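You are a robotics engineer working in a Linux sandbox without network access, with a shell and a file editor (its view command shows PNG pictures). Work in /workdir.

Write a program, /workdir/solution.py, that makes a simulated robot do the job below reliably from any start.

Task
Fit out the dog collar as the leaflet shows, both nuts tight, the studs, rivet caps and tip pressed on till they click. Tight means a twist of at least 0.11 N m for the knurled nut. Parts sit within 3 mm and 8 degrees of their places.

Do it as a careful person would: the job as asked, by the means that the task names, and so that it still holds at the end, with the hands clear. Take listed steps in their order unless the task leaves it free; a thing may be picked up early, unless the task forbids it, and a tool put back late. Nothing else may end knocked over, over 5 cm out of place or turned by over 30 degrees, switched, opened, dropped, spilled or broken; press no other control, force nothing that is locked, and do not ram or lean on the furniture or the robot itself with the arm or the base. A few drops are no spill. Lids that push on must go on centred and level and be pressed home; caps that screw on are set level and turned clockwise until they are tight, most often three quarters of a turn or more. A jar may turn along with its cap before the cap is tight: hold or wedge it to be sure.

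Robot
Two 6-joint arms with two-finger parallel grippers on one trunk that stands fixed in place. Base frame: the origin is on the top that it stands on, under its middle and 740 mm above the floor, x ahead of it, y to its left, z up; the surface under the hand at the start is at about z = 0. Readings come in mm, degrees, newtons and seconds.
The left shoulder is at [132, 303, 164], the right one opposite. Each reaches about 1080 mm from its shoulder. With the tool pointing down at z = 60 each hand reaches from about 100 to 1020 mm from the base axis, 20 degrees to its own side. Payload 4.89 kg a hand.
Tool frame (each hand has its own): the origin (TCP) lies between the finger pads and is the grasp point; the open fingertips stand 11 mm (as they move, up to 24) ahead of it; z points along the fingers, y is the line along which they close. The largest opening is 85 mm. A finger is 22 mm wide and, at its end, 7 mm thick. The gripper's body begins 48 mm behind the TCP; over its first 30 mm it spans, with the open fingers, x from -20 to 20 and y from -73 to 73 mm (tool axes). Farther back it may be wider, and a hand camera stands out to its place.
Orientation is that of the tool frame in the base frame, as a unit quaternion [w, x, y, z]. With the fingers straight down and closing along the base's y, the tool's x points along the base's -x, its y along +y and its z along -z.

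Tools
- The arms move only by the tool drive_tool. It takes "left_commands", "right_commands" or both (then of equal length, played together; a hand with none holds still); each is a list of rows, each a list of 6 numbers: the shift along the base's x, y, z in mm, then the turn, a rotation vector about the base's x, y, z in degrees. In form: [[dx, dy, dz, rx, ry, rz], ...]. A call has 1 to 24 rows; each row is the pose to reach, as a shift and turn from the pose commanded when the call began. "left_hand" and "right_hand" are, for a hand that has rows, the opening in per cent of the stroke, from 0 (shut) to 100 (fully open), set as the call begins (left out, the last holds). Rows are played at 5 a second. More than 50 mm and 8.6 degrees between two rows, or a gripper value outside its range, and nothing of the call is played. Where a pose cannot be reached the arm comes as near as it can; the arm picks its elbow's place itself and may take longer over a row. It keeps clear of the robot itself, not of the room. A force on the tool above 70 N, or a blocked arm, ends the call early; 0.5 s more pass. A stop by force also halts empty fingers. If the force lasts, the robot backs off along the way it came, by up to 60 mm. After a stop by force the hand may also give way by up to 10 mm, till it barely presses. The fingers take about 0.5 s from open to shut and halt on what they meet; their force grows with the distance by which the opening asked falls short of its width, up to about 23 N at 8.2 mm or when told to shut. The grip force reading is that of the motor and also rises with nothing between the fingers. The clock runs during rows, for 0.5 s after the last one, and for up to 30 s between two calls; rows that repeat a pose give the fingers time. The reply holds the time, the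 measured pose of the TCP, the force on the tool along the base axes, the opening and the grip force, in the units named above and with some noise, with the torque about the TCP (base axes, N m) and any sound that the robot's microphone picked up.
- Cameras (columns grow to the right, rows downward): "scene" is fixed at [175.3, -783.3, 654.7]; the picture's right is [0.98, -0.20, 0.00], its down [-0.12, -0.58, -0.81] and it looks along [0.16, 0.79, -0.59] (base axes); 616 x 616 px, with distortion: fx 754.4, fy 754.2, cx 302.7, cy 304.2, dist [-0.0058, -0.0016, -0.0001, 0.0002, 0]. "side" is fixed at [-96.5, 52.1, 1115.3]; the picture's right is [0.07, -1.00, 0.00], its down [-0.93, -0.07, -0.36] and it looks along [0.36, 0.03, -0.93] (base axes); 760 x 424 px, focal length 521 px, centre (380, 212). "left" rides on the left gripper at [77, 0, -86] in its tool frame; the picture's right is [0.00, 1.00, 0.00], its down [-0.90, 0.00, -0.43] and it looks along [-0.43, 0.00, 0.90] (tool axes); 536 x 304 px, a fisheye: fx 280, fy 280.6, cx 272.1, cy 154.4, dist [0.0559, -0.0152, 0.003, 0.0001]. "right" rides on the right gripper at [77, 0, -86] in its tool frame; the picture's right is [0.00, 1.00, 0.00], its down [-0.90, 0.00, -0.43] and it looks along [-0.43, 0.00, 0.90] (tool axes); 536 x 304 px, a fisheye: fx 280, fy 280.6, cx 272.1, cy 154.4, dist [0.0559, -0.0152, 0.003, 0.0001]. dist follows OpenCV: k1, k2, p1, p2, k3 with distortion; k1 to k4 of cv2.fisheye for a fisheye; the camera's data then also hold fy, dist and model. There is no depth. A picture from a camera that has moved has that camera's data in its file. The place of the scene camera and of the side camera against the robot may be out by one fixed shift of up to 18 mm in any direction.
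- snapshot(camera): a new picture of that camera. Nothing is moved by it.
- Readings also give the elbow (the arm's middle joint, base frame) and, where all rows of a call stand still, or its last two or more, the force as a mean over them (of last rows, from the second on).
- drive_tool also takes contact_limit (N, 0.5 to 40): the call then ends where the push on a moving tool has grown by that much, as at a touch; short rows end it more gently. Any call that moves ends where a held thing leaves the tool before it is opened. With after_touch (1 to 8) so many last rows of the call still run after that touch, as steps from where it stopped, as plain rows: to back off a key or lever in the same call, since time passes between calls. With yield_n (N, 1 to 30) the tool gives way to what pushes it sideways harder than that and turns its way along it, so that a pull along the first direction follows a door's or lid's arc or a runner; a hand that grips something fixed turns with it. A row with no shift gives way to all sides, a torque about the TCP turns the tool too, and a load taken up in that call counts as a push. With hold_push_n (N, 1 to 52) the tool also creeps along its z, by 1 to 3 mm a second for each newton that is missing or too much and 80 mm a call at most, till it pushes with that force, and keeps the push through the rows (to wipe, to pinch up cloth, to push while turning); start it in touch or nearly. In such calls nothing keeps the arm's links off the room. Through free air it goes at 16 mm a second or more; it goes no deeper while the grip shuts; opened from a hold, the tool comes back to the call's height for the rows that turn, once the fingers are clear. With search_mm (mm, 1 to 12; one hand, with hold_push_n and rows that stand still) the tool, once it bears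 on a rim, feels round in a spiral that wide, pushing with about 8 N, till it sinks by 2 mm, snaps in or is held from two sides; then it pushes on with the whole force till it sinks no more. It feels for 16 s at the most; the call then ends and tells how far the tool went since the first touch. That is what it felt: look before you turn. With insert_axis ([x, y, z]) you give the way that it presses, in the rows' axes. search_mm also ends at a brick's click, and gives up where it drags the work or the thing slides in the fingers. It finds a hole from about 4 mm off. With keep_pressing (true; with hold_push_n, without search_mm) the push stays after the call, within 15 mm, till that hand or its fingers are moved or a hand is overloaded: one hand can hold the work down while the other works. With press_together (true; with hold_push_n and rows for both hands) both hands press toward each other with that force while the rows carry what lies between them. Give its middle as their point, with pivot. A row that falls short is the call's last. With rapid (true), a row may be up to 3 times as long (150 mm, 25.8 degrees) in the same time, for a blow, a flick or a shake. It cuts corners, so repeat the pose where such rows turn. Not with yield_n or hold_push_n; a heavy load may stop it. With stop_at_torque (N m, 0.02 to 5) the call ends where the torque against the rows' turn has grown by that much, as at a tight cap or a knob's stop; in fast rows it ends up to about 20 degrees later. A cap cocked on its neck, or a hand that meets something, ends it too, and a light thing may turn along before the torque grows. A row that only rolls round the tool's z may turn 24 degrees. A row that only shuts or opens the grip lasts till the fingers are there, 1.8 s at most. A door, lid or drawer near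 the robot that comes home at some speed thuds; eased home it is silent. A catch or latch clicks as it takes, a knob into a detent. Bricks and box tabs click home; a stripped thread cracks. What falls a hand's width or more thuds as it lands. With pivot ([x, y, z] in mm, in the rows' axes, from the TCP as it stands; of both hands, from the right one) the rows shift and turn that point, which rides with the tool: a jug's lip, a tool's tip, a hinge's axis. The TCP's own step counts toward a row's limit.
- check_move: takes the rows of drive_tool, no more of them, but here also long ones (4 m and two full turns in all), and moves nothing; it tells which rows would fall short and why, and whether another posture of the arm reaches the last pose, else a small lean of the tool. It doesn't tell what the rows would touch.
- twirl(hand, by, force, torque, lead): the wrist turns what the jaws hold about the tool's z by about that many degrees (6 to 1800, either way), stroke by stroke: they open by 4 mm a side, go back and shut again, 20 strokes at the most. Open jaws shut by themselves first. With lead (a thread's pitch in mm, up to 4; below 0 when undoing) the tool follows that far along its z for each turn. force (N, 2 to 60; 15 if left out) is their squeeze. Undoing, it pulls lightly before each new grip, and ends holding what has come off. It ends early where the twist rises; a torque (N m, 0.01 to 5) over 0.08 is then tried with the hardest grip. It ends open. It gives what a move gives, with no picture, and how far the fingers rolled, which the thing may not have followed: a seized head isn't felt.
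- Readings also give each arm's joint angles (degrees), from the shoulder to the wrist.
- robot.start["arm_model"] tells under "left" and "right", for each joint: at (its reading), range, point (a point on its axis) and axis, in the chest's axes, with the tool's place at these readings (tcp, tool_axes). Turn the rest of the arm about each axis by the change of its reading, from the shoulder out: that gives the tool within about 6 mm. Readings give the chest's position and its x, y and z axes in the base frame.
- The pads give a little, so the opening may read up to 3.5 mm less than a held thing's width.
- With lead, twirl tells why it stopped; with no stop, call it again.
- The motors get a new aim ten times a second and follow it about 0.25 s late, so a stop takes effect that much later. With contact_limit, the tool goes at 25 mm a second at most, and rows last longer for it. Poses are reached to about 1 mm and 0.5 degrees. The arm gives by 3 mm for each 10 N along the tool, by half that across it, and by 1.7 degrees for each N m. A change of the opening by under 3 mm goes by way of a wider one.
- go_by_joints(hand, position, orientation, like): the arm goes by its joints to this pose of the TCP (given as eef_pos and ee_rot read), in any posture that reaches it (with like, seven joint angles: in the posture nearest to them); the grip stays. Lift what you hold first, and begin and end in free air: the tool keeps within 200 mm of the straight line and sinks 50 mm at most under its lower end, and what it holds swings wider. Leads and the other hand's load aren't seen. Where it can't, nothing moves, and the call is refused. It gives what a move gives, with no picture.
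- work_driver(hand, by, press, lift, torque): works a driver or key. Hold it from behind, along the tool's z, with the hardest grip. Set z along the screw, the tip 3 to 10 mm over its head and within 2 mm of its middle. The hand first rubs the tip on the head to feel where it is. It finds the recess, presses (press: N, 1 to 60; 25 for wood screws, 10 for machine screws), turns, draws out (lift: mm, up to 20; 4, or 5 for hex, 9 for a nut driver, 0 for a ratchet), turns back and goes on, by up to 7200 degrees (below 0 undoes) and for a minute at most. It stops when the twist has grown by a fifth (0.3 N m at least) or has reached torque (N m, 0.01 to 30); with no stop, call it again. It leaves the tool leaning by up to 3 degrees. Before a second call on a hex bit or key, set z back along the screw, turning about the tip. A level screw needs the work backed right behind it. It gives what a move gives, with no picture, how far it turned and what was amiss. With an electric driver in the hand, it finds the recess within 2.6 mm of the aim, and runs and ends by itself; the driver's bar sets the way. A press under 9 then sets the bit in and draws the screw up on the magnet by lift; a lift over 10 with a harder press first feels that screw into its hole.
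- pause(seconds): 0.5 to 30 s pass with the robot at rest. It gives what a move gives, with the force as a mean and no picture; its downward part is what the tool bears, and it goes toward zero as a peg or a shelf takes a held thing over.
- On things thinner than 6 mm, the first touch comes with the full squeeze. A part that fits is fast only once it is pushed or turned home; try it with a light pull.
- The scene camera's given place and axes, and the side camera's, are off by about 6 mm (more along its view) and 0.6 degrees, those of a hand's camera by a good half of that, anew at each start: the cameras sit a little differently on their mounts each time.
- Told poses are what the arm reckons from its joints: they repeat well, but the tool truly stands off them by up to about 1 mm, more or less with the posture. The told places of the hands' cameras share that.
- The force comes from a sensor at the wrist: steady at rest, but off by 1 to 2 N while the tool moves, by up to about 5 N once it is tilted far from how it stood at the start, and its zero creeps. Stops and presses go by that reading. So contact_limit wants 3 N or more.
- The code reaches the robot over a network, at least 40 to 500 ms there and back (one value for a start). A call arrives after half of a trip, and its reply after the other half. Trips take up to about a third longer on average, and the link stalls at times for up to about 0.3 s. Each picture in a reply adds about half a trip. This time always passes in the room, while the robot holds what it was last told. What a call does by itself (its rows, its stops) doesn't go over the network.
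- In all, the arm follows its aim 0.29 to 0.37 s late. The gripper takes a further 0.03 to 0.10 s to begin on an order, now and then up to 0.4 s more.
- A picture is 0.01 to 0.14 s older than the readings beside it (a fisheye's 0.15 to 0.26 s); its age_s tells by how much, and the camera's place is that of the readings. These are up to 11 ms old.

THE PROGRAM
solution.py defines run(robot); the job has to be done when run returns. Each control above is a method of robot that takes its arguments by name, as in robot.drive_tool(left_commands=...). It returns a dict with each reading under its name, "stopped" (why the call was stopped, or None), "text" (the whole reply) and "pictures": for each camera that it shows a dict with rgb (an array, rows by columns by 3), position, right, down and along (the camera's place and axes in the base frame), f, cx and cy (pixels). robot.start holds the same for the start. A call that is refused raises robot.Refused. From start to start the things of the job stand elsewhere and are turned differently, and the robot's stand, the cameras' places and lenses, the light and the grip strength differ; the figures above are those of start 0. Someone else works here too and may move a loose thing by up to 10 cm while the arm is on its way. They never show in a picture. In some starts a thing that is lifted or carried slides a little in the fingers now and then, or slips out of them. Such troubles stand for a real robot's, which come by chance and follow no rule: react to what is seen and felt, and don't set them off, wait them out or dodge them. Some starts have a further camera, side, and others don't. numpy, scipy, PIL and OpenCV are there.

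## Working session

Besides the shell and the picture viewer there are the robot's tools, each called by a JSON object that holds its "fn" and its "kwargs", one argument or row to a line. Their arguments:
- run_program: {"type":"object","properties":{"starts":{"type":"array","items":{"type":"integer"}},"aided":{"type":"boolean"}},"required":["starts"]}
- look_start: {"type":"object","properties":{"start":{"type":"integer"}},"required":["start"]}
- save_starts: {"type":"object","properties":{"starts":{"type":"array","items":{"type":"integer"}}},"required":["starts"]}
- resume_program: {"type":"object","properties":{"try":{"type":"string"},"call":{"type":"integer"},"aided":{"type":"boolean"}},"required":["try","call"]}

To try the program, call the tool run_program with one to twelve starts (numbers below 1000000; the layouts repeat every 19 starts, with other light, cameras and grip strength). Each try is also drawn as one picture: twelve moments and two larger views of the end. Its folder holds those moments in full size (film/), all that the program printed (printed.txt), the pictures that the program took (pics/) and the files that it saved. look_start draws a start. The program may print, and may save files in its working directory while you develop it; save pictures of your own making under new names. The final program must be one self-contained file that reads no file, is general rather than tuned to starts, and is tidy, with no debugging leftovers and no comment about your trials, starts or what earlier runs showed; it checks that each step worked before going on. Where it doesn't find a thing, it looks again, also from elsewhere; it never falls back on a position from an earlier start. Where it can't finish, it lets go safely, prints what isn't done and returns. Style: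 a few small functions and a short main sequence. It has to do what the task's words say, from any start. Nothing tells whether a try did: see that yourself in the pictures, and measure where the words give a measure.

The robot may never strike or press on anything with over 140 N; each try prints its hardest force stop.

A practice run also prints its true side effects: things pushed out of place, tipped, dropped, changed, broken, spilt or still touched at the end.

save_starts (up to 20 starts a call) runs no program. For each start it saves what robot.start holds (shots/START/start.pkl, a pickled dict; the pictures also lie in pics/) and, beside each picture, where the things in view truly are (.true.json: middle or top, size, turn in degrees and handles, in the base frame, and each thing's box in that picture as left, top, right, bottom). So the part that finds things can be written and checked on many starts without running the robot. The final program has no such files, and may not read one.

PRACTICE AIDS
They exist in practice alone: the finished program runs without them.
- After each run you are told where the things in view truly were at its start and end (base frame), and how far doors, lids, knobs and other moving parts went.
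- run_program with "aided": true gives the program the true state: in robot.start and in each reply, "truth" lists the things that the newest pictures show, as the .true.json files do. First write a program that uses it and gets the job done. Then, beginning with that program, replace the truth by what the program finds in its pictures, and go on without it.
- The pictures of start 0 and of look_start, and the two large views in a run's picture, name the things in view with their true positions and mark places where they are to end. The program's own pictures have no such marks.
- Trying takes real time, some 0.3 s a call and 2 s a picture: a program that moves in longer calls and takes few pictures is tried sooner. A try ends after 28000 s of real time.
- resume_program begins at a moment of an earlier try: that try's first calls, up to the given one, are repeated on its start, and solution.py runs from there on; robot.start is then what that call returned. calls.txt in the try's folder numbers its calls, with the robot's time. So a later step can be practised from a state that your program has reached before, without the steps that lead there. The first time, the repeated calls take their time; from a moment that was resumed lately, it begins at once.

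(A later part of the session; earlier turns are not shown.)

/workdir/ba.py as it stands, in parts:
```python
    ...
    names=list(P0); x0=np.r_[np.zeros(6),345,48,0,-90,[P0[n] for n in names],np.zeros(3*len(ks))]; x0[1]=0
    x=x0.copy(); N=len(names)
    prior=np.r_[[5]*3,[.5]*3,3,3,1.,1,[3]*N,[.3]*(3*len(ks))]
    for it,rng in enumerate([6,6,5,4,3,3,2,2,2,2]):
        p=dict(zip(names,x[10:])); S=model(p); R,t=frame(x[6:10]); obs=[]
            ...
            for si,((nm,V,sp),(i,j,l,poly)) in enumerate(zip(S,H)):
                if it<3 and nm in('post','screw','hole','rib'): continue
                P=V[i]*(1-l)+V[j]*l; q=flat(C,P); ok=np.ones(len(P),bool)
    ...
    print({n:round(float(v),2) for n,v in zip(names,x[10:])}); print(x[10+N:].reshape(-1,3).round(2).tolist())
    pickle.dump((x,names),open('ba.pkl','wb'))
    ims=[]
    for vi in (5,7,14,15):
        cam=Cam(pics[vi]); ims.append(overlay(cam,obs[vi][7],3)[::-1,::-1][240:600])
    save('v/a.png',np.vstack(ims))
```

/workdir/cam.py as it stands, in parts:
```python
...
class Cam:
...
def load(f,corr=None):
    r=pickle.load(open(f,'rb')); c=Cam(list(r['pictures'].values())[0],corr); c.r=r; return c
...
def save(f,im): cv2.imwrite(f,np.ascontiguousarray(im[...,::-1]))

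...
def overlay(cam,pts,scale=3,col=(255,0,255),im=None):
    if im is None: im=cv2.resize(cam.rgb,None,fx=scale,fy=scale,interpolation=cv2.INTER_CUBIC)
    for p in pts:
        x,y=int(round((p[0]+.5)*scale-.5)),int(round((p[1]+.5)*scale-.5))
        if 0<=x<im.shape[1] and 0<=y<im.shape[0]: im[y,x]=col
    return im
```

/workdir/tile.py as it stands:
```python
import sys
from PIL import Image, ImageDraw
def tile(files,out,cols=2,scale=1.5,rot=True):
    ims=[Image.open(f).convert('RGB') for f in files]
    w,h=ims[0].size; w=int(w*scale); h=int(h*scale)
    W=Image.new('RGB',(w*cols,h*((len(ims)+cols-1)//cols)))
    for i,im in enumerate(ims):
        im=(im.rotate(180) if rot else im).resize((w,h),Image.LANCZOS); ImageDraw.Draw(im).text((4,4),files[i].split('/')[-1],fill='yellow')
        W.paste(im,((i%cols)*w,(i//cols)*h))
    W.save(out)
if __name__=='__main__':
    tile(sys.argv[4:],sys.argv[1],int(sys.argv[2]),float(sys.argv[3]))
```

View /workdir/v/a.png

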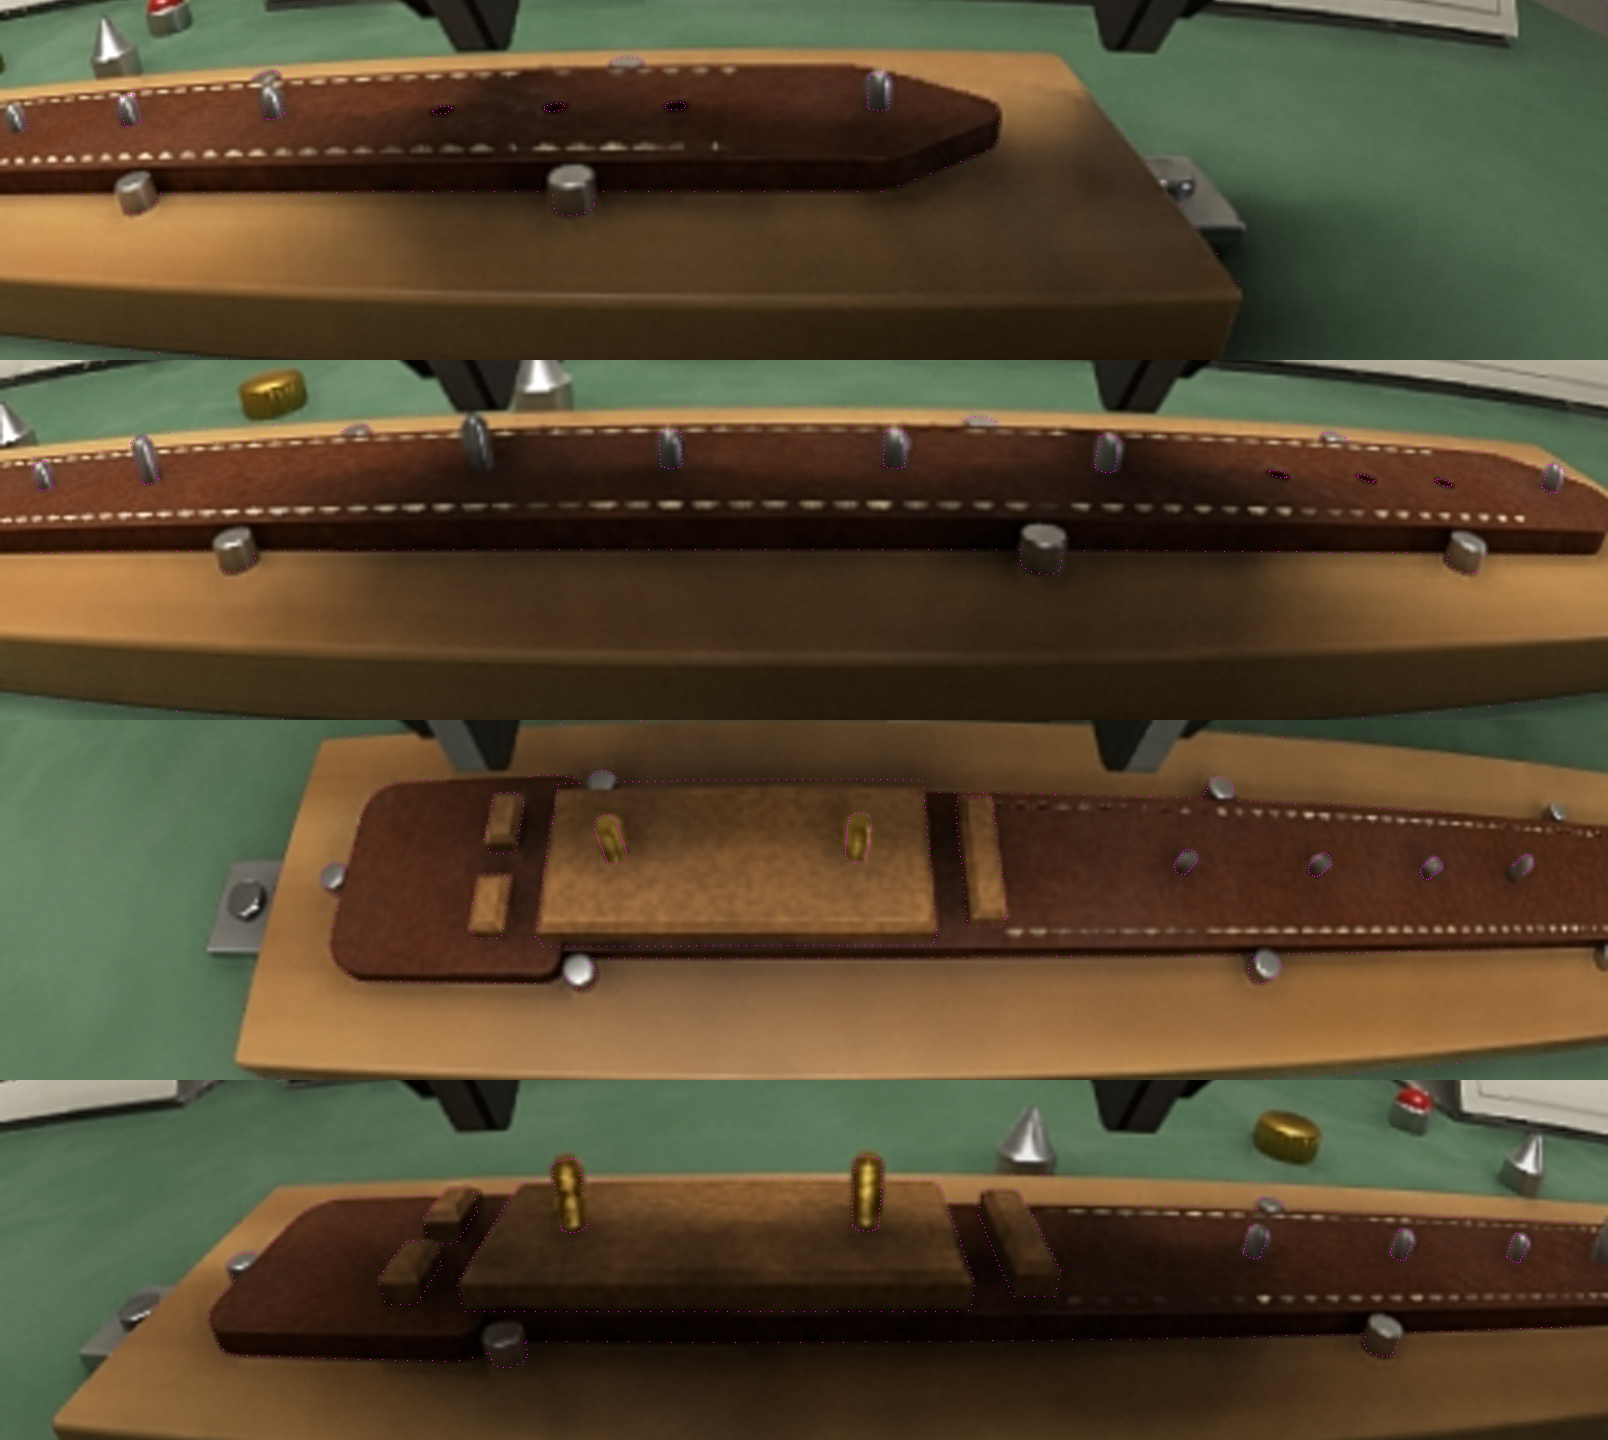

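```bash
cd /workdir; python3 - <<'E'
import re
s=open('ba.py').read()
s=s.replace("    x=x0.copy(); N","    xp,_=pickle.load(open('ba.pkl','rb')); x0[:10+len(names)]=xp[:10+len(names)]\n    for k,v in dict(pw=14.6,bw=40,st=17,rw=14,kw=14,kin=3,r0=-141,r1=-135.5,k0=-231,k1=-225.5,pt=21.5,qt=22,qt2=25,qt3=22).items(): x0[10+names.index(k)]=v\n    x=x0.copy(); N")
s=s.replace("[6,6,5,4,3,3,2,2,2,2]","[2,2,2,2,2,2,2,2]").replace("if it<3 and","if it<0 and").replace("'ba.pkl','wb'","'ba2.pkl','wb'")
s=s.replace("for vi in (5,7,14,15):\n        cam=Cam(pics[vi]); ims.append(overlay(cam,obs[vi][7],3)[::-1,::-1][240:600])","for vi,sl in ((14,np.s_[470:900,600:2000]),(15,np.s_[500:950,600:2000]),(16,np.s_[100:1500,1100:1600])):\n        cam=Cam(pics[vi]); im=overlay(cam,obs[vi][7],5,(0,255,255))[::-1,::-1][sl]; ims.append(im if vi!=16 else np.rot90(im))")
open('ba.py','w').write(s)
s=open('cam.py').read().replace("im[y,x]=col","im[y:y+2,x:x+2]=col"); open('cam.py','w').write(s)
E
python3 ba.py | tail -5
```

```text
7 8327 0.269 [ 2.5400e+00 -3.0100e+00  2.4300e+00 -4.0000e-02  5.0000e-02  5.0000e-02
  3.4519e+02  5.0230e+01 -1.0900e+00 -9.0010e+01]
{np.str_('post'): 0.51, np.str_('rib'): 0.24, np.str_('pin'): 0.36, np.str_('pad'): 0.31, np.str_('hole'): 0.38, np.str_('screw'): 0.6, np.str_('strap'): 0.13, np.str_('board'): 0.16}
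{'b0': -284.21, 'b1': 289.13, 'bw': 39.53, 'h0': -263.73, 'h1': -212.58, 'hw': 21.84, 'hr': 7.44, 'sw': 16.84, 's1': 249.59, 's2': 267.33, 'sr': 3.13, 'st': 16.8, 'p0': -218.81, 'p1': -147.44, 'pw': 15.26, 'pt': 21.06, 'r0': -140.79, 'r1': -134.35, 'rw': 12.81, 'k0': -231.9, 'k1': -225.52, 'kw': 14.79, 'kin': 3.6, 'rt': 21.19, 'pinv': 20.54, 'pinr': 2.57, 'pint': 16.25, 'pu0': -211.56, 'pu1': -80.0, 'pu2': 29.83, 'pu3': 139.95, 'pu4': 209.89, 'pe': -267.6, 'ho0': 184.89, 'ho1': 202.73, 'ho2': 220.77, 'hor': 1.48, 'q0': -95.38, 'q1': -63.12, 'q2': -31.27, 'q3': -2.4, 'q4': 61.74, 'q5': 91.02, 'q6': 122.97, 'q7': 154.81, 'q8': 249.99, 'qr': 1.56, 'qt': 21.43, 'qt2': 24.26, 'qt3': 21.21, 'sc0': -205.3, 'sc1': -161.09, 'scr': 2.03, 'sct': 31.58}
[[-0.04, -0.06, -0.02], [0.11, 0.2, -0.24], [0.05, -0.01, -0.04], [0.05, -0.03, -0.02], [0.03, -0.21, 0.18], [-0.18, -0.05, 0.02], [-0.04, 0.04, 0.2], [-0.06, 0.02, 0.2], [-0.01, -0.06, -0.03], [-0.28, 0.13, -0.04], [0.09, 0.15, 0.2], [-0.03, -0.14, -0.21], [0.2, -0.04, -0.16], [0.01, -0.04, -0.15], [-0.03, 0.04, 0.02], [-0.05, 0.0, 0.3], [0.16, 0.06, -0.19]]
```

View /workdir/v/a.png

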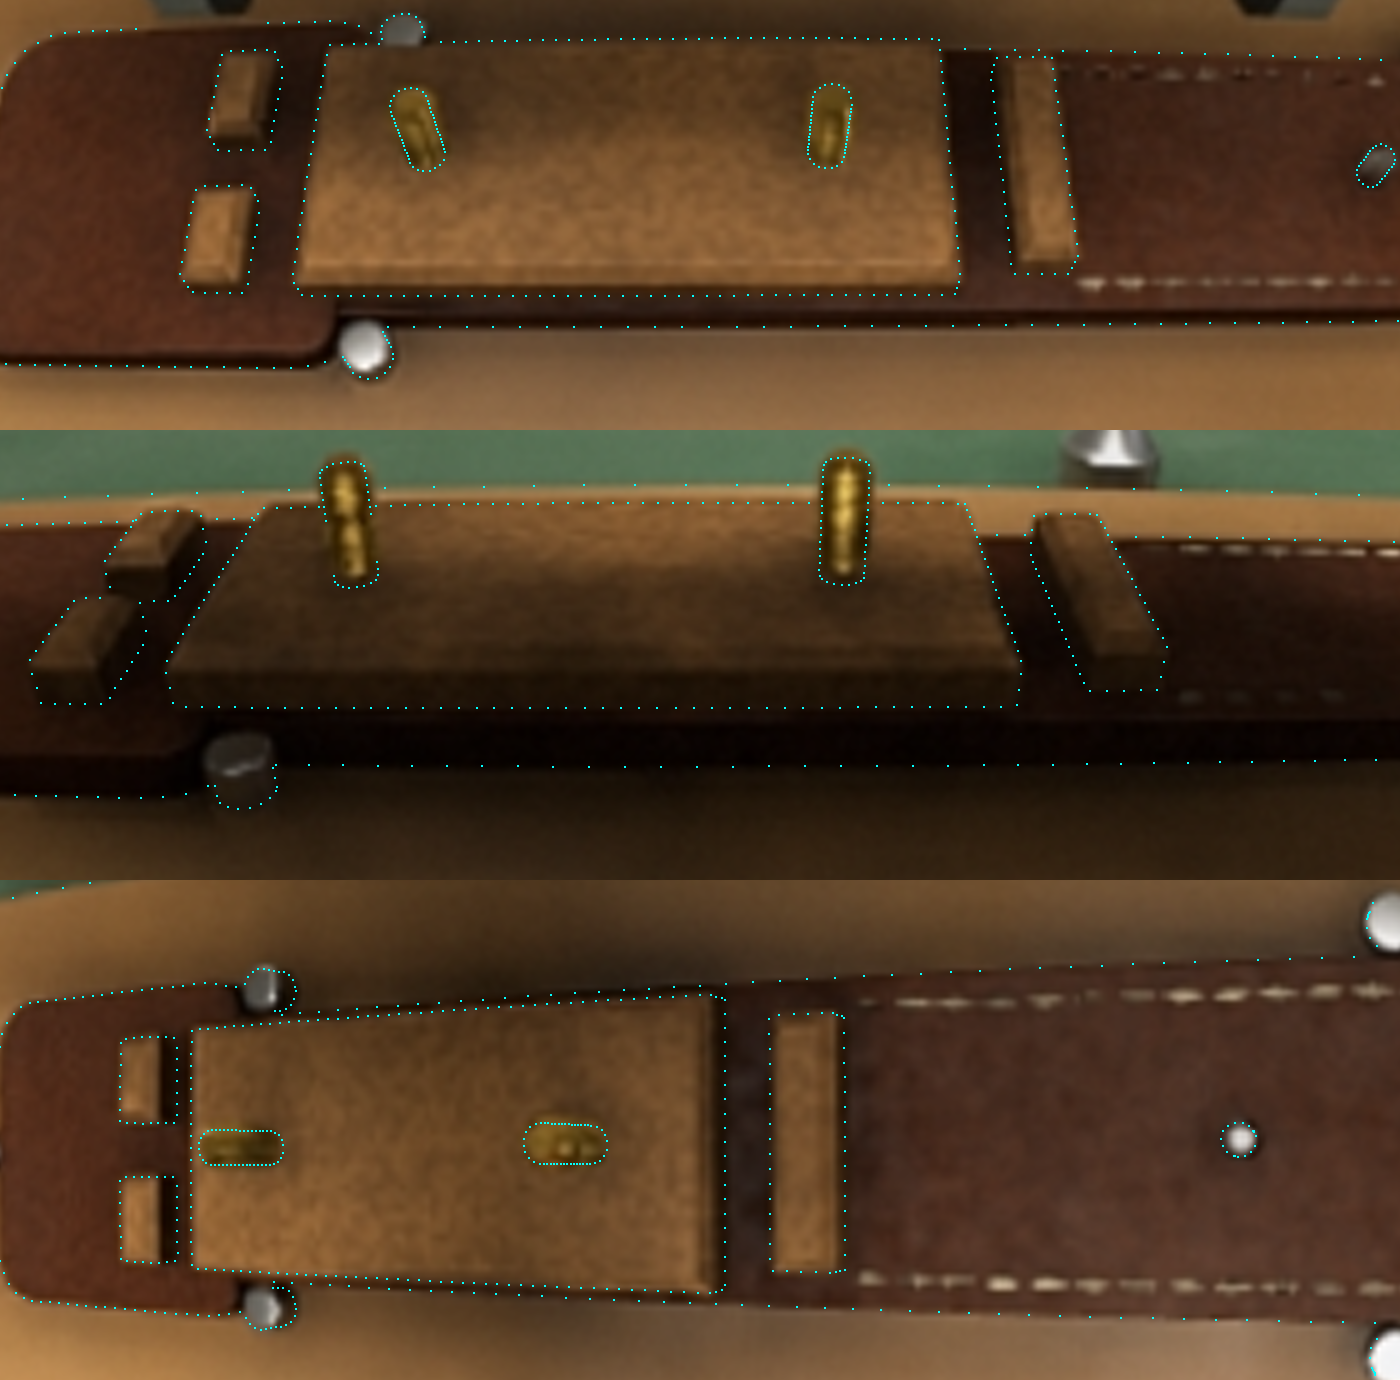

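```bash
cd /workdir
cat > base.py <<'E'
import numpy as np, cv2, pickle, time
from scipy.spatial.transform import Rotation as Rot
from PIL import Image

def q2R(q): return Rot.from_quat([q[1],q[2],q[3],q[0]]).as_matrix()
def R2q(R): q=Rot.from_matrix(R).as_quat(); return [float(q[3]),float(q[0]),float(q[1]),float(q[2])]
DOWN=np.diag([-1.,1,-1])
def pose(yaw=0,pitch=0):
    return Rot.from_euler('z',yaw,degrees=True).as_matrix()@Rot.from_euler('y',pitch,degrees=True).as_matrix()@DOWN
def tiplen(w): return 11+np.sqrt(57**2-(w/2-6)**2)-43.8
class Arm:
    def __init__(s,robot,side):
        s.r=robot; s.side=side; s.take(robot.start); s.sync(); s.yaw=np.degrees(np.arctan2(-s.R[0,1],s.R[1,1])); s.pitch=0
    def take(s,r):
        s.last=r; s.p=np.array(r[s.side+'_eef_pos'],float); s.R=q2R(r[s.side+'_ee_rot']); s.F=np.array(r[s.side+'_force']); s.w=r[s.side+'_width']; return r
    def sync(s): s.cp=s.p.copy(); s.cR=s.R.copy()
    def drive(s,rows,hand=None,**kw):
        a={s.side+'_commands':[list(map(float,r)) for r in rows]}
        if hand is not None: a[s.side+'_hand']=float(hand)/.85
        r=s.take(s.r.drive_tool(**a,**kw))
        s.cp=s.cp+rows[-1][:3]; s.cR=Rot.from_rotvec(rows[-1][3:],degrees=True).as_matrix()@s.cR
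        if r['stopped'] or 'hold_push_n' in kw or 'out of reach' in r['text']: s.sync()
        return r
    def move(s,p=None,yaw=None,pitch=0,step=45,hand=None,hold=0,**kw):
        p=s.cp if p is None else np.array(p,float); yaw=s.yaw if yaw is None else yaw
        p0=s.cp.copy(); n=int(max(1,np.ceil(np.linalg.norm(p-p0)/step),np.ceil(np.hypot(yaw-s.yaw,pitch-s.pitch)/7.5)))
        ts=[min(1,(i+1)/n) for i in range(n+hold)]
        for k in range(0,len(ts),20):
            rows=[np.r_[p0+(p-p0)*t-s.cp,Rot.from_matrix(pose(s.yaw+(yaw-s.yaw)*t,s.pitch+(pitch-s.pitch)*t)@s.cR.T).as_rotvec(degrees=True)] for t in ts[k:k+20]]
            r=s.drive(rows,hand,**kw)
            if r['stopped']: break
        s.yaw=yaw; s.pitch=pitch
        return r
    def exact(s,p,yaw=None,pitch=0):
        s.move(p,yaw,pitch,hold=1)
        for _ in range(2):
            e=np.array(p)-s.p
            if np.hypot(*e[:2])<.45 and abs(e[2])<.6: break
            s.drive([np.r_[e*.8,0,0,0]]*2)
    def by(s,d,n=1,hold=0,**kw): return s.drive([np.r_[np.array(d)*min(1,(i+1)/n),0,0,0] for i in range(n+hold)],**kw)
    def grip(s,w): return s.drive([np.zeros(6)],hand=w)
    def snap(s,name):
        r=s.r.snapshot(camera=s.side); pic=r['pictures'][s.side]
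        r=dict(r); r['reading']={k:v for k,v in s.last.items() if k!='truth'}
        pickle.dump(r,open(name+'.pkl','wb')); Image.fromarray(pic['rgb']).save(name+'.png')
        s.truth=r.get('truth'); return pic
    def near(s,d=30):
        for t in s.truth or []:
            if np.hypot(*(np.array(t['centre'][:2])-s.p[:2]))<d: log('   TRUE',t['name'],t['centre'],t['yaw'],t['tilt'],t['foot_top_z'])
    def brief(s,tag=''):
        r=s.last; k=s.side
        extra=[l for l in r['text'].split('\n') if not l.startswith(('clock','left_','right_','chest','left joints','right joints'))]
        log(tag,r['clock'],r[k+'_eef_pos'],np.round(Rot.from_matrix(s.R@pose(s.yaw,s.pitch).T).as_rotvec(degrees=True),1),'F',r[k+'_force'],'M',r[k+'_moment'],'w',r[k+'_width'],r[k+'_grasp_force'],'|',' / '.join(extra), r['stopped'] or '')
def log(*a):
    print(*a,file=open('log.txt','a'))
E
cat > explore4.py <<'E'
def S(u,v=0): return np.array([345.2+v,50.1-u])
def pick(A,xy,d,clear=2,yaw=0):
    A.move([*xy,70],yaw,hand=d+14); A.exact([*xy,tiplen(d)+clear]); A.grip(0); A.brief('grip'); A.by([0,0,40]); A.brief('lift')
def run(robot):
    R=Arm(robot,'right')
    R.move([300,-160,60],0,hand=0); R.move([280,-160,30])
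    R.by([0,0,-10],10,contact_limit=5); R.brief('table'); R.by([0,0,0],1,2); R.brief('table')
    R.move([280,-160,60]); R.move([345,-130,60]); R.move([345,-130,46]); R.by([0,0,-10],10,contact_limit=5); R.brief('strap');R.by([0,0,0],1,2); R.brief('strap')
    R.move([345,-130,70])
    pick(R,(221,-41),15); R.snap('held0'); R.near()
    R.move([*S(91),66]); R.exact([*S(91),50]); R.brief('above'); R.snap('above0'); R.near()
    for i in range(16):
        R.by([0,0,-1],1,2); R.brief('step')
        if R.F[2]>35: break
    R.snap('on0'); R.near(); R.grip(30); R.brief('open'); R.move([*S(91),70]); R.snap('after0'); R.near()
    pick(R,(200,-2),15)
    R.move([*S(155,2),66]); R.exact([*S(155,2),50]); R.brief('above')
    R.by([0,0,0],1,3,hold_push_n=25,search_mm=4); R.brief('search'); R.snap('on1'); R.near()
    R.by([0,0,4],2,2); R.brief('pull'); R.grip(30); R.brief('open'); R.move([*S(155),70]); R.snap('after1'); R.near()
    pick(R,(418,0),14)
    R.move([*S(123,1),66]); R.exact([*S(123,1),50]); R.brief('above')
    for i in range(16):
        R.by([0,0,-1],1,2); R.brief('step')
        if R.F[2]>35: break
    R.snap('on2'); R.near(); R.grip(30); R.brief('open'); R.move([*S(123),70]); R.snap('after2'); R.near()
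E
cat base.py explore4.py > solution.py
```

```text
(no output)
```

{"fn": "run_program", "kwargs": {
  "starts": [0],
  "aided": true
}}

```text
start 0: the program ran to its end; ended at 129 s after 84 calls; force stops 0; side effects: none; picture: runs/005_start0/film.png
truly, at the start (base frame, mm): buckle middle [201.0, 323.0, 16.0], turned -85.0 degrees; lead ring middle [206.0, 259.0, 16.0], turned -85.0 degrees; cover tab middle [241.0, 184.0, 16.0], turned -85.0 degrees; name plate middle [186.0, 179.0, 15.0], turned -85.0 degrees; knurled nut middle [276.0, 66.0, 5.0], turned 92.0 degrees; rivet cap middle [260.0, 30.0, 5.0], turned 140.0 degrees; knurled nut middle [432.0, 84.0, 5.0], turned 30.0 degrees; rivet cap middle [53.0, 77.0, 5.0], turned -59.0 degrees; stone stud middle [200.0, -2.0, 7.0], turned 117.0 degrees; cone stud middle [407.0, 168.0, 9.0], turned -3.0 degrees; stone stud middle [221.0, -41.0, 7.0], turned 162.0 degrees; stone stud middle [461.0, 14.0, 7.0], turned 129.0 degrees; cone stud middle [418.0, 0.0, 9.0], turned 152.0 degrees; stone stud middle [161.0, -303.0, 7.0], turned -46.0 degrees; strap tip middle [248.0, -104.0, 5.0], turned -149.0 degrees; collar strap middle [345.0, 48.0, 22.0], turned -90.0 degrees
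truly, at the end (base frame, mm): buckle middle [201.0, 323.0, 16.0], turned -85.0 degrees; lead ring middle [206.0, 259.0, 16.0], turned -85.0 degrees; cover tab middle [241.0, 184.0, 16.0], turned -85.0 degrees; name plate middle [186.0, 179.0, 15.0], turned -85.0 degrees; knurled nut middle [276.0, 66.0, 5.0], turned 92.0 degrees; rivet cap middle [260.0, 30.0, 5.0], turned 140.0 degrees; knurled nut middle [432.0, 84.0, 5.0], turned 30.0 degrees; rivet cap middle [53.0, 77.0, 5.0], turned -59.0 degrees; stone stud middle [345.0, -105.0, 25.0], turned 106.0 degrees; cone stud middle [407.0, 168.0, 9.0], turned -3.0 degrees; stone stud middle [345.0, -41.0, 24.0], turned 160.0 degrees; stone stud middle [461.0, 14.0, 7.0], turned 129.0 degrees; cone stud middle [345.0, -73.0, 26.0], turned 157.0 degrees; stone stud middle [161.0, -303.0, 7.0], turned -46.0 degrees; strap tip middle [248.0, -104.0, 5.0], turned -149.0 degrees; collar strap middle [345.0, 48.0, 22.0], turned -90.0 degrees
```

```bash
cd /workdir; d=$(ls -d runs/* | tail -1); echo $d; cut -c1-420 $d/log.txt; python3 tile.py v/a.png 3 1.1 $d/held0.png $d/above0.png $d/on0.png $d/on1.png $d/on2.png $d/after2.png
```

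```text
runs/005_start0
table 6.6 [280.1, -159.4, 23.7] [0.  0.2 0. ] F [0.1, 0.0, 0.6] M [0.01, -0.01, 0.03] w 0.0 19.3 | stopped in row 10 (right hand): the force on the tool changed by as much as was asked; the commanded pose now lies on the row's line, as far along as the tool got stopped in row 10 (right hand): the force on the tool changed by as much as was asked; the commanded pose now lies on the row's line, as far along as the tool
table 8.2 [280.1, -159.4, 23.7] [0.  0.2 0. ] F [-0.2, 0.0, 0.8] M [0.0, -0.01, 0.03] w 0.0 18.6 |  
strap 14.8 [345.3, -130.1, 40.6] [-0.1 -0.2  0. ] F [0.0, 0.1, 0.3] M [0.01, -0.01, 0.02] w 0.0 18.9 | stopped in row 9 (right hand): the force on the tool changed by as much as was asked; the commanded pose now lies on the row's line, as far along as the tool got stopped in row 9 (right hand): the force on the tool changed by as much as was asked; the commanded pose now lies on the row's line, as far along as the to
strap 16.4 [345.3, -130.2, 40.6] [-0.1 -0.2  0. ] F [-0.1, -0.1, 0.4] M [0.02, 0.0, 0.02] w 0.0 18.2 |  
grip 25.1 [220.9, -40.4, 26.8] [0.1 0.  0. ] F [-0.1, 0.2, -0.4] M [-0.01, 0.0, 0.01] w 14.4 23.0 |  
lift 26.4 [221.2, -40.7, 66.7] [0.1 0.  0. ] F [0.1, -0.2, -0.6] M [0.03, 0.05, 0.01] w 14.4 23.0 |  
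   TRUE stone stud [221.0, -40.0, 47.0] 162.0 0 [40.0, 53.0]
above 30.2 [345.1, -41.3, 49.8] [0.1 0.  0. ] F [0.0, -0.1, -0.4] M [0.02, 0.01, 0.02] w 14.4 22.4 |  
   TRUE stone stud [345.0, -41.0, 30.0] 162.0 0 [23.0, 36.0]
step 32.5 [345.3, -41.3, 48.8] [0.1 0.  0. ] F [0.1, 0.0, -0.1] M [0.01, 0.02, 0.03] w 14.4 22.3 |  
step 34.1 [345.2, -41.4, 47.8] [0.1 0.  0. ] F [0.1, 0.2, -0.5] M [-0.02, 0.01, 0.02] w 14.4 23.0 |  
step 35.7 [345.0, -41.4, 46.6] [0.1 0.1 0. ] F [0.0, 0.0, -0.3] M [0.01, 0.01, 0.03] w 14.4 22.1 |  
step 37.3 [345.1, -41.5, 45.8] [0.1 0.1 0. ] F [-0.3, -0.1, -0.2] M [0.02, -0.01, 0.03] w 14.4 22.6 |  
step 38.9 [345.0, -41.4, 44.9] [0.1 0.  0. ] F [-0.3, -0.2, -0.1] M [0.04, -0.04, 0.02] w 14.4 22.4 |  
step 40.6 [345.1, -41.4, 44.6] [0.1 0.  0. ] F [0.0, 0.0, 2.0] M [0.02, -0.01, 0.02] w 14.4 23.3 |  
step 42.2 [345.0, -41.5, 44.0] [0.1 0.1 0. ] F [-1.0, -0.8, 3.3] M [0.03, -0.02, 0.0] w 14.4 22.6 | heard: snap 
step 43.9 [345.1, -41.4, 43.9] [0.1 0.  0. ] F [-0.8, -0.9, 6.0] M [0.01, 0.04, 0.02] w 14.4 23.1 |  
step 45.5 [345.1, -41.4, 43.9] [0.1 0.  0. ] F [-1.6, -1.4, 8.4] M [-0.01, 0.01, 0.02] w 14.4 22.3 |  
step 47.2 [345.2, -41.4, 43.9] [0.1 0.  0. ] F [-1.8, -1.7, 11.3] M [-0.03, 0.09, 0.02] w 14.4 22.8 |  
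step 48.9 [345.3, -41.3, 43.9] [0.1 0.  0.1] F [-2.7, -2.3, 14.0] M [-0.02, 0.03, 0.03] w 14.4 22.7 |  
step 50.6 [345.3, -41.1, 43.4] [0.1 0.  0.1] F [-2.8, -2.5, 15.3] M [-0.04, 0.03, 0.04] w 14.4 22.9 |  
step 52.3 [345.7, -40.9, 42.5] [0.1 0.  0.1] F [-2.8, -2.4, 15.1] M [-0.04, 0.02, 0.05] w 14.4 23.1 |  
step 54.0 [345.7, -40.8, 42.3] [ 0.  -0.1  0.1] F [-0.7, -3.2, 15.1] M [-0.02, -0.01, 0.05] w 14.4 22.6 |  
step 55.7 [345.6, -40.9, 41.4] [ 0.1 -0.1  0.1] F [-0.9, -3.4, 15.0] M [-0.03, -0.04, 0.05] w 14.4 22.7 |  
step 57.4 [345.7, -40.8, 41.0] [ 0.  -0.1  0.1] F [-1.4, -3.8, 17.3] M [-0.06, -0.02, 0.03] w 14.4 22.8 |  
   TRUE stone stud [345.0, -41.0, 24.0] 160.0 0 [17.0, 30.0]
open 60.0 [345.5, -40.9, 40.9] [0.  0.  0.1] F [-0.4, 0.0, -0.3] M [0.01, -0.04, 0.02] w 29.6 0.0 |  
   TRUE stone stud [345.0, -41.0, 24.0] 160.0 0 [17.0, 30.0]
grip 69.6 [200.2, -1.9, 26.6] [0.  0.  0.1] F [-0.1, 0.0, -0.3] M [0.02, -0.01, 0.02] w 14.8 22.9 |  
lift 70.8 [200.1, -2.4, 66.1] [0.  0.  0.1] F [0.0, -0.2, -0.9] M [0.05, 0.0, -0.01] w 14.8 22.4 |  
above 76.8 [348.1, -104.6, 49.9] [0.  0.  0.1] F [-0.5, -0.2, -0.3] M [0.02, -0.07, 0.01] w 14.8 22.9 |  
search 80.2 [346.8, -104.9, 41.0] [0.1 0.2 0.2] F [-0.3, 0.0, 1.5] M [-0.02, -0.08, 0.02] w 14.8 22.8 | the right tool went since the first touch: [-1.2, -0.4, -6.2] / stopped in row 4 (right hand): it sank and bears again, or is held from two sides; the commanded pose is now the measured one stopped in row 4 (right hand): it sank and bears again, or is held from two sides; the commanded pose is now the measured one
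   TRUE stone stud [346.0, -105.0, 24.0] 113.0 0 [17.0, 30.0]
pull 82.7 [346.8, -105.0, 45.1] [0.2 0.2 0.1] F [-0.1, 0.3, -0.7] M [-0.02, -0.02, 0.03] w 14.8 22.5 |  
open 84.1 [346.8, -105.0, 45.0] [0.2 0.2 0.1] F [0.3, 0.2, -0.3] M [-0.02, 0.04, 0.02] w 30.4 0.1 |  
   TRUE stone stud [345.0, -105.0, 25.0] 110.0 0 [18.0, 32.0]
grip 93.5 [417.7, 0.7, 26.8] [0.2 0.2 0.1] F [-0.4, 0.0, 0.0] M [0.01, -0.06, 0.02] w 14.0 23.3 |  
lift 94.7 [418.3, -0.0, 66.6] [0.2 0.2 0.1] F [-0.3, -0.1, -0.3] M [0.01, -0.02, 0.0] w 14.0 22.9 |  
above 97.7 [346.2, -73.0, 50.2] [0.2 0.2 0.1] F [-0.1, -0.1, 0.1] M [0.05, 0.0, 0.03] w 14.0 22.9 |  
step 99.4 [345.9, -72.9, 48.8] [0.2 0.2 0.1] F [-0.2, -0.2, 0.1] M [0.03, -0.02, 0.04] w 14.0 22.6 |  
step 101.1 [346.0, -73.0, 47.7] [0.2 0.2 0.1] F [-0.3, -0.5, -0.1] M [0.08, -0.03, 0.02] w 14.0 22.6 |  
step 102.7 [345.9, -72.8, 46.7] [0.2 0.2 0.1] F [-0.1, -0.2, 0.1] M [0.05, -0.01, 0.02] w 14.0 22.6 |  
step 104.3 [345.8, -73.0, 45.7] [0.2 0.2 0.1] F [-0.2, 0.1, 0.0] M [0.0, -0.04, 0.02] w 14.0 22.9 |  
step 106.0 [345.9, -73.0, 44.6] [0.2 0.2 0.1] F [-0.2, -0.1, 0.5] M [0.02, -0.03, 0.02] w 14.0 22.6 |  
step 107.6 [346.0, -73.0, 44.4] [0.2 0.1 0.1] F [-0.3, -0.1, 2.5] M [0.01, -0.03, 0.01] w 14.0 22.9 |  
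step 109.2 [345.8, -73.0, 43.5] [0.2 0.2 0.1] F [-1.6, -1.0, 2.9] M [0.01, -0.05, 0.01] w 14.0 22.8 | heard: snap 
step 110.8 [345.8, -72.9, 43.5] [0.2 0.2 0.1] F [-1.2, -0.8, 3.2] M [0.01, 0.03, 0.01] w 14.0 22.7 |  
step 112.5 [345.8, -72.9, 43.5] [0.2 0.2 0.1] F [-2.3, -1.6, 8.7] M [-0.01, 0.02, 0.01] w 14.0 22.6 |  
step 114.0 [345.8, -72.9, 43.5] [0.2 0.2 0.1] F [-2.2, -1.6, 8.7] M [0.0, 0.02, 0.01] w 14.0 22.4 |  
step 115.6 [345.8, -72.9, 43.5] [0.2 0.2 0.1] F [-3.1, -1.8, 11.5] M [-0.05, 0.0, 0.01] w 14.0 22.8 |  
step 117.3 [345.9, -72.8, 43.1] [0.2 0.2 0.1] F [-3.5, -2.4, 13.4] M [-0.03, 0.06, 0.0] w 14.0 23.0 |  
step 118.8 [346.3, -72.8, 42.4] [0.2 0.1 0.1] F [-3.3, -2.4, 14.7] M [-0.07, 0.04, 0.0] w 13.6 23.1 |  
step 120.5 [346.2, -72.8, 41.2] [0.2 0.1 0.1] F [-3.5, -2.4, 14.7] M [-0.04, 0.01, 0.0] w 13.6 23.1 |  
step 122.0 [346.3, -72.8, 40.8] [0.1 0.1 0.1] F [-4.1, -2.5, 16.5] M [-0.09, -0.01, -0.02] w 13.6 22.7 |  
step 123.7 [346.3, -72.8, 40.8] [0.1 0.1 0.1] F [-5.4, -3.2, 20.1] M [-0.1, 0.01, 0.0] w 13.6 22.8 |  
   TRUE cone stud [345.0, -73.0, 26.0] 158.0 0 [17.0, 35.0]
open 126.4 [346.3, -72.8, 41.1] [0.1 0.1 0.1] F [-0.4, 0.1, 0.8] M [-0.01, -0.1, 0.02] w 29.2 0.1 |  
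   TRUE cone stud [345.0, -73.0, 26.0] 157.0 0 [17.0, 35.0]
```

View /workdir/v/a.png

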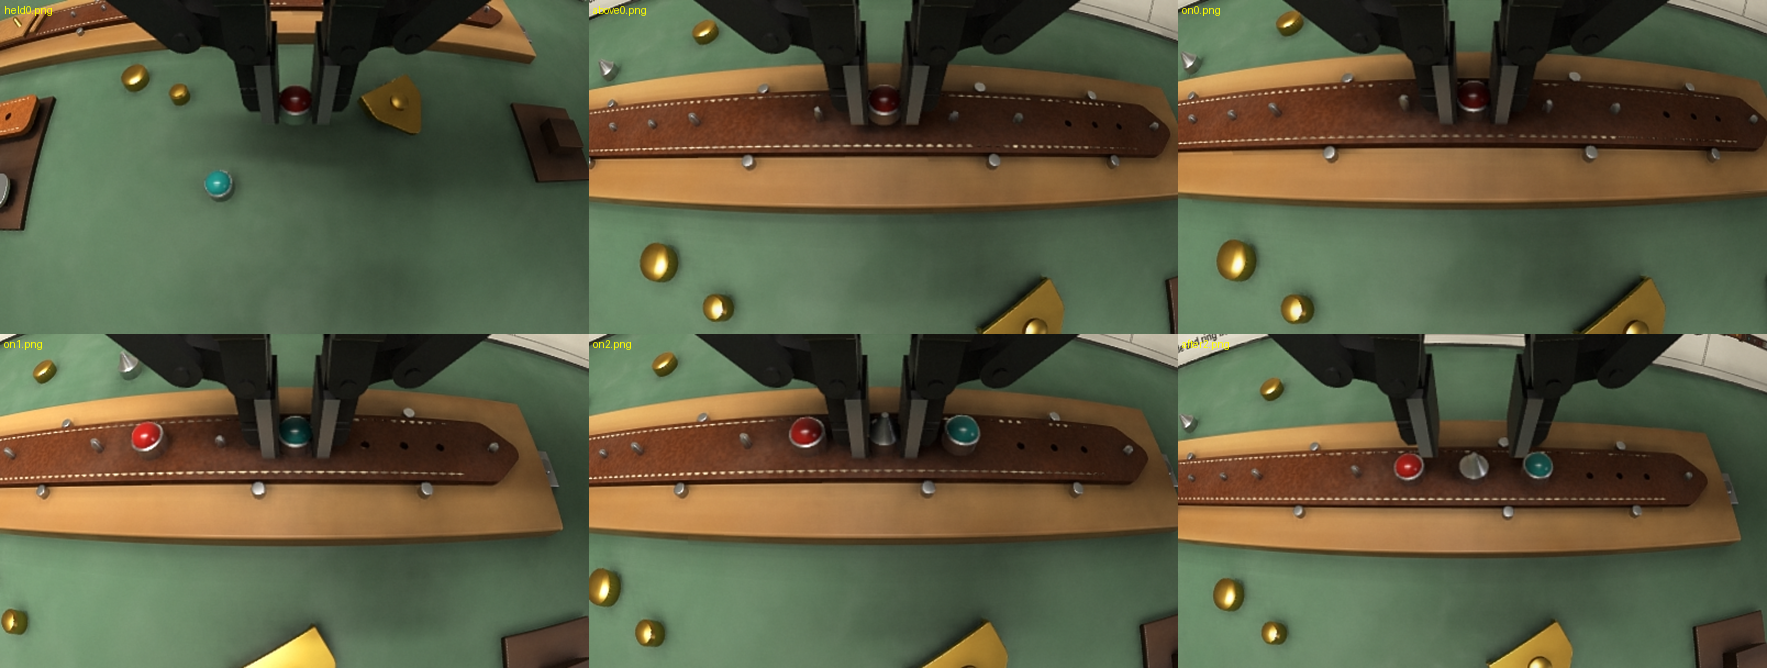

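```bash
cd /workdir
cat > explore5.py <<'E'
def S(u,v=0): return np.array([345.2+v,50.1-u])
def pick(A,xy,d,tipz,yaw=0,pitch=0,extra=14):
    A.move([*xy,75],yaw,pitch,hand=d+extra); A.exact([*xy,tiplen(d)+tipz],yaw,pitch); A.brief('down'); A.grip(0); A.brief('grip'); A.by([0,0,35]); A.brief('lift')
def park(A):
    g=1 if A.side=='left' else -1; B=np.array([60,420*g])
    A.move([*A.cp[:2],max(A.cp[2],330)])
    d=A.cp[:2]-B; r0=np.hypot(*d); a0=np.degrees(np.arctan2(d[1],d[0])); z0=A.cp[2]; y0=A.yaw
    a1=-g*128; y1=-g*90
    for t in (.25,.5,.75,1):
        a=np.radians(a0+(a1-a0)*t); r=r0+(220-r0)*min(1,2*t)
        A.move([*(B+r*np.array([np.cos(a),np.sin(a)])),z0+(540-z0)*min(1,2*t)],y0+(y1-y0)*t); A.brief('park'); log(A.last[A.side+'_joint angles'])
def lower(A,z,fmax=6,step=1.5):
    A.move([*A.cp[:2],z],A.yaw,A.pitch,step=step,contact_limit=fmax); A.brief('lower')
def run(robot):
    R=Arm(robot,'right'); L=Arm(robot,'left')
    park(L)
    R.move([345,260,100],0)
    for ax in (0,1):
        out=[]
        for i in range(10): R.by(np.eye(3)[ax]*.3); out.append(R.p.tolist())
        log(out)
    out=[]
    for i in range(10): R.by([0,0,-2]); out.append(R.p.tolist())
    log(out)
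    # buckle
    pick(R,(201,323),44,14,95); R.snap('held_b'); R.near()
    R.move([*S(-239),70],90); R.exact([*S(-239),50]); R.snap('above_b'); R.near(); lower(R,tiplen(44)+16); R.grip(56); R.brief('open'); R.move([*S(-239),75]); R.snap('after_b'); R.near()
    pick(R,(205.6,264),44,14,95); R.snap('held_r'); R.near()
    R.move([*S(-134),70],90); R.exact([*S(-134),50]); R.snap('above_r'); R.near(); lower(R,tiplen(44)+16); R.grip(56); R.brief('open'); R.move([*S(-134),75]); R.snap('after_r'); R.near()
    pick(R,(241,184),31,13.5,95); R.snap('held_t'); R.near()
    R.move([*S(-183),70],90); R.exact([*S(-183),62]); R.snap('above_t'); R.near(); lower(R,tiplen(31)+20); R.grip(42); R.brief('open'); R.move([*S(-183),75]); R.snap('after_t'); R.near(70)
    pick(R,(276,66),18,2,0); R.snap('held_n'); R.near()
    R.move([*S(-205),75],0); R.exact([*S(-205),62]); R.snap('above_n'); R.near(); lower(R,50,4); R.snap('on_n'); R.near(10)
E
cat base.py explore5.py > solution.py
```

```text
(no output)
```

{"fn": "run_program", "kwargs": {
  "starts": [0],
  "aided": true
}}

```text
start 0: the program ran to its end; ended at 126 s after 87 calls; force stops 0; side effects: collar nut0 is still touched; picture: runs/006_start0/film.png
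truly, at the start (base frame, mm): buckle middle [201.0, 323.0, 16.0], turned -85.0 degrees; lead ring middle [206.0, 259.0, 16.0], turned -85.0 degrees; cover tab middle [241.0, 184.0, 16.0], turned -85.0 degrees; name plate middle [186.0, 179.0, 15.0], turned -85.0 degrees; knurled nut middle [276.0, 66.0, 5.0], turned 92.0 degrees; rivet cap middle [260.0, 30.0, 5.0], turned 140.0 degrees; knurled nut middle [432.0, 84.0, 5.0], turned 30.0 degrees; rivet cap middle [53.0, 77.0, 5.0], turned -59.0 degrees; stone stud middle [200.0, -2.0, 7.0], turned 117.0 degrees; cone stud middle [407.0, 168.0, 9.0], turned -3.0 degrees; stone stud middle [221.0, -41.0, 7.0], turned 162.0 degrees; stone stud middle [461.0, 14.0, 7.0], turned 129.0 degrees; cone stud middle [418.0, 0.0, 9.0], turned 152.0 degrees; stone stud middle [161.0, -303.0, 7.0], turned -46.0 degrees; strap tip middle [248.0, -104.0, 5.0], turned -149.0 degrees; collar strap middle [345.0, 48.0, 22.0], turned -90.0 degrees
truly, at the end (base frame, mm): buckle middle [366.0, 289.0, 20.0], turned -91.0 degrees; lead ring middle [217.0, 259.0, 16.0], turned -82.0 degrees; cover tab middle [345.0, 233.0, 25.0], turned -90.0 degrees; name plate middle [188.0, 179.0, 15.0], turned -86.0 degrees; knurled nut middle [346.0, 255.0, 37.0], turned 93.0 degrees; rivet cap middle [260.0, 30.0, 5.0], turned 140.0 degrees; knurled nut middle [432.0, 84.0, 5.0], turned 30.0 degrees; rivet cap middle [53.0, 77.0, 5.0], turned -59.0 degrees; stone stud middle [200.0, -2.0, 7.0], turned 117.0 degrees; cone stud middle [407.0, 168.0, 9.0], turned -3.0 degrees; stone stud middle [221.0, -41.0, 7.0], turned 162.0 degrees; stone stud middle [461.0, 14.0, 7.0], turned 129.0 degrees; cone stud middle [418.0, 0.0, 9.0], turned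 152.0 degrees; stone stud middle [161.0, -303.0, 7.0], turned -46.0 degrees; strap tip middle [248.0, -104.0, 5.0], turned -149.0 degrees; parts rest middle [215.0, 241.0, 7.0], turned -88.0 degrees
```

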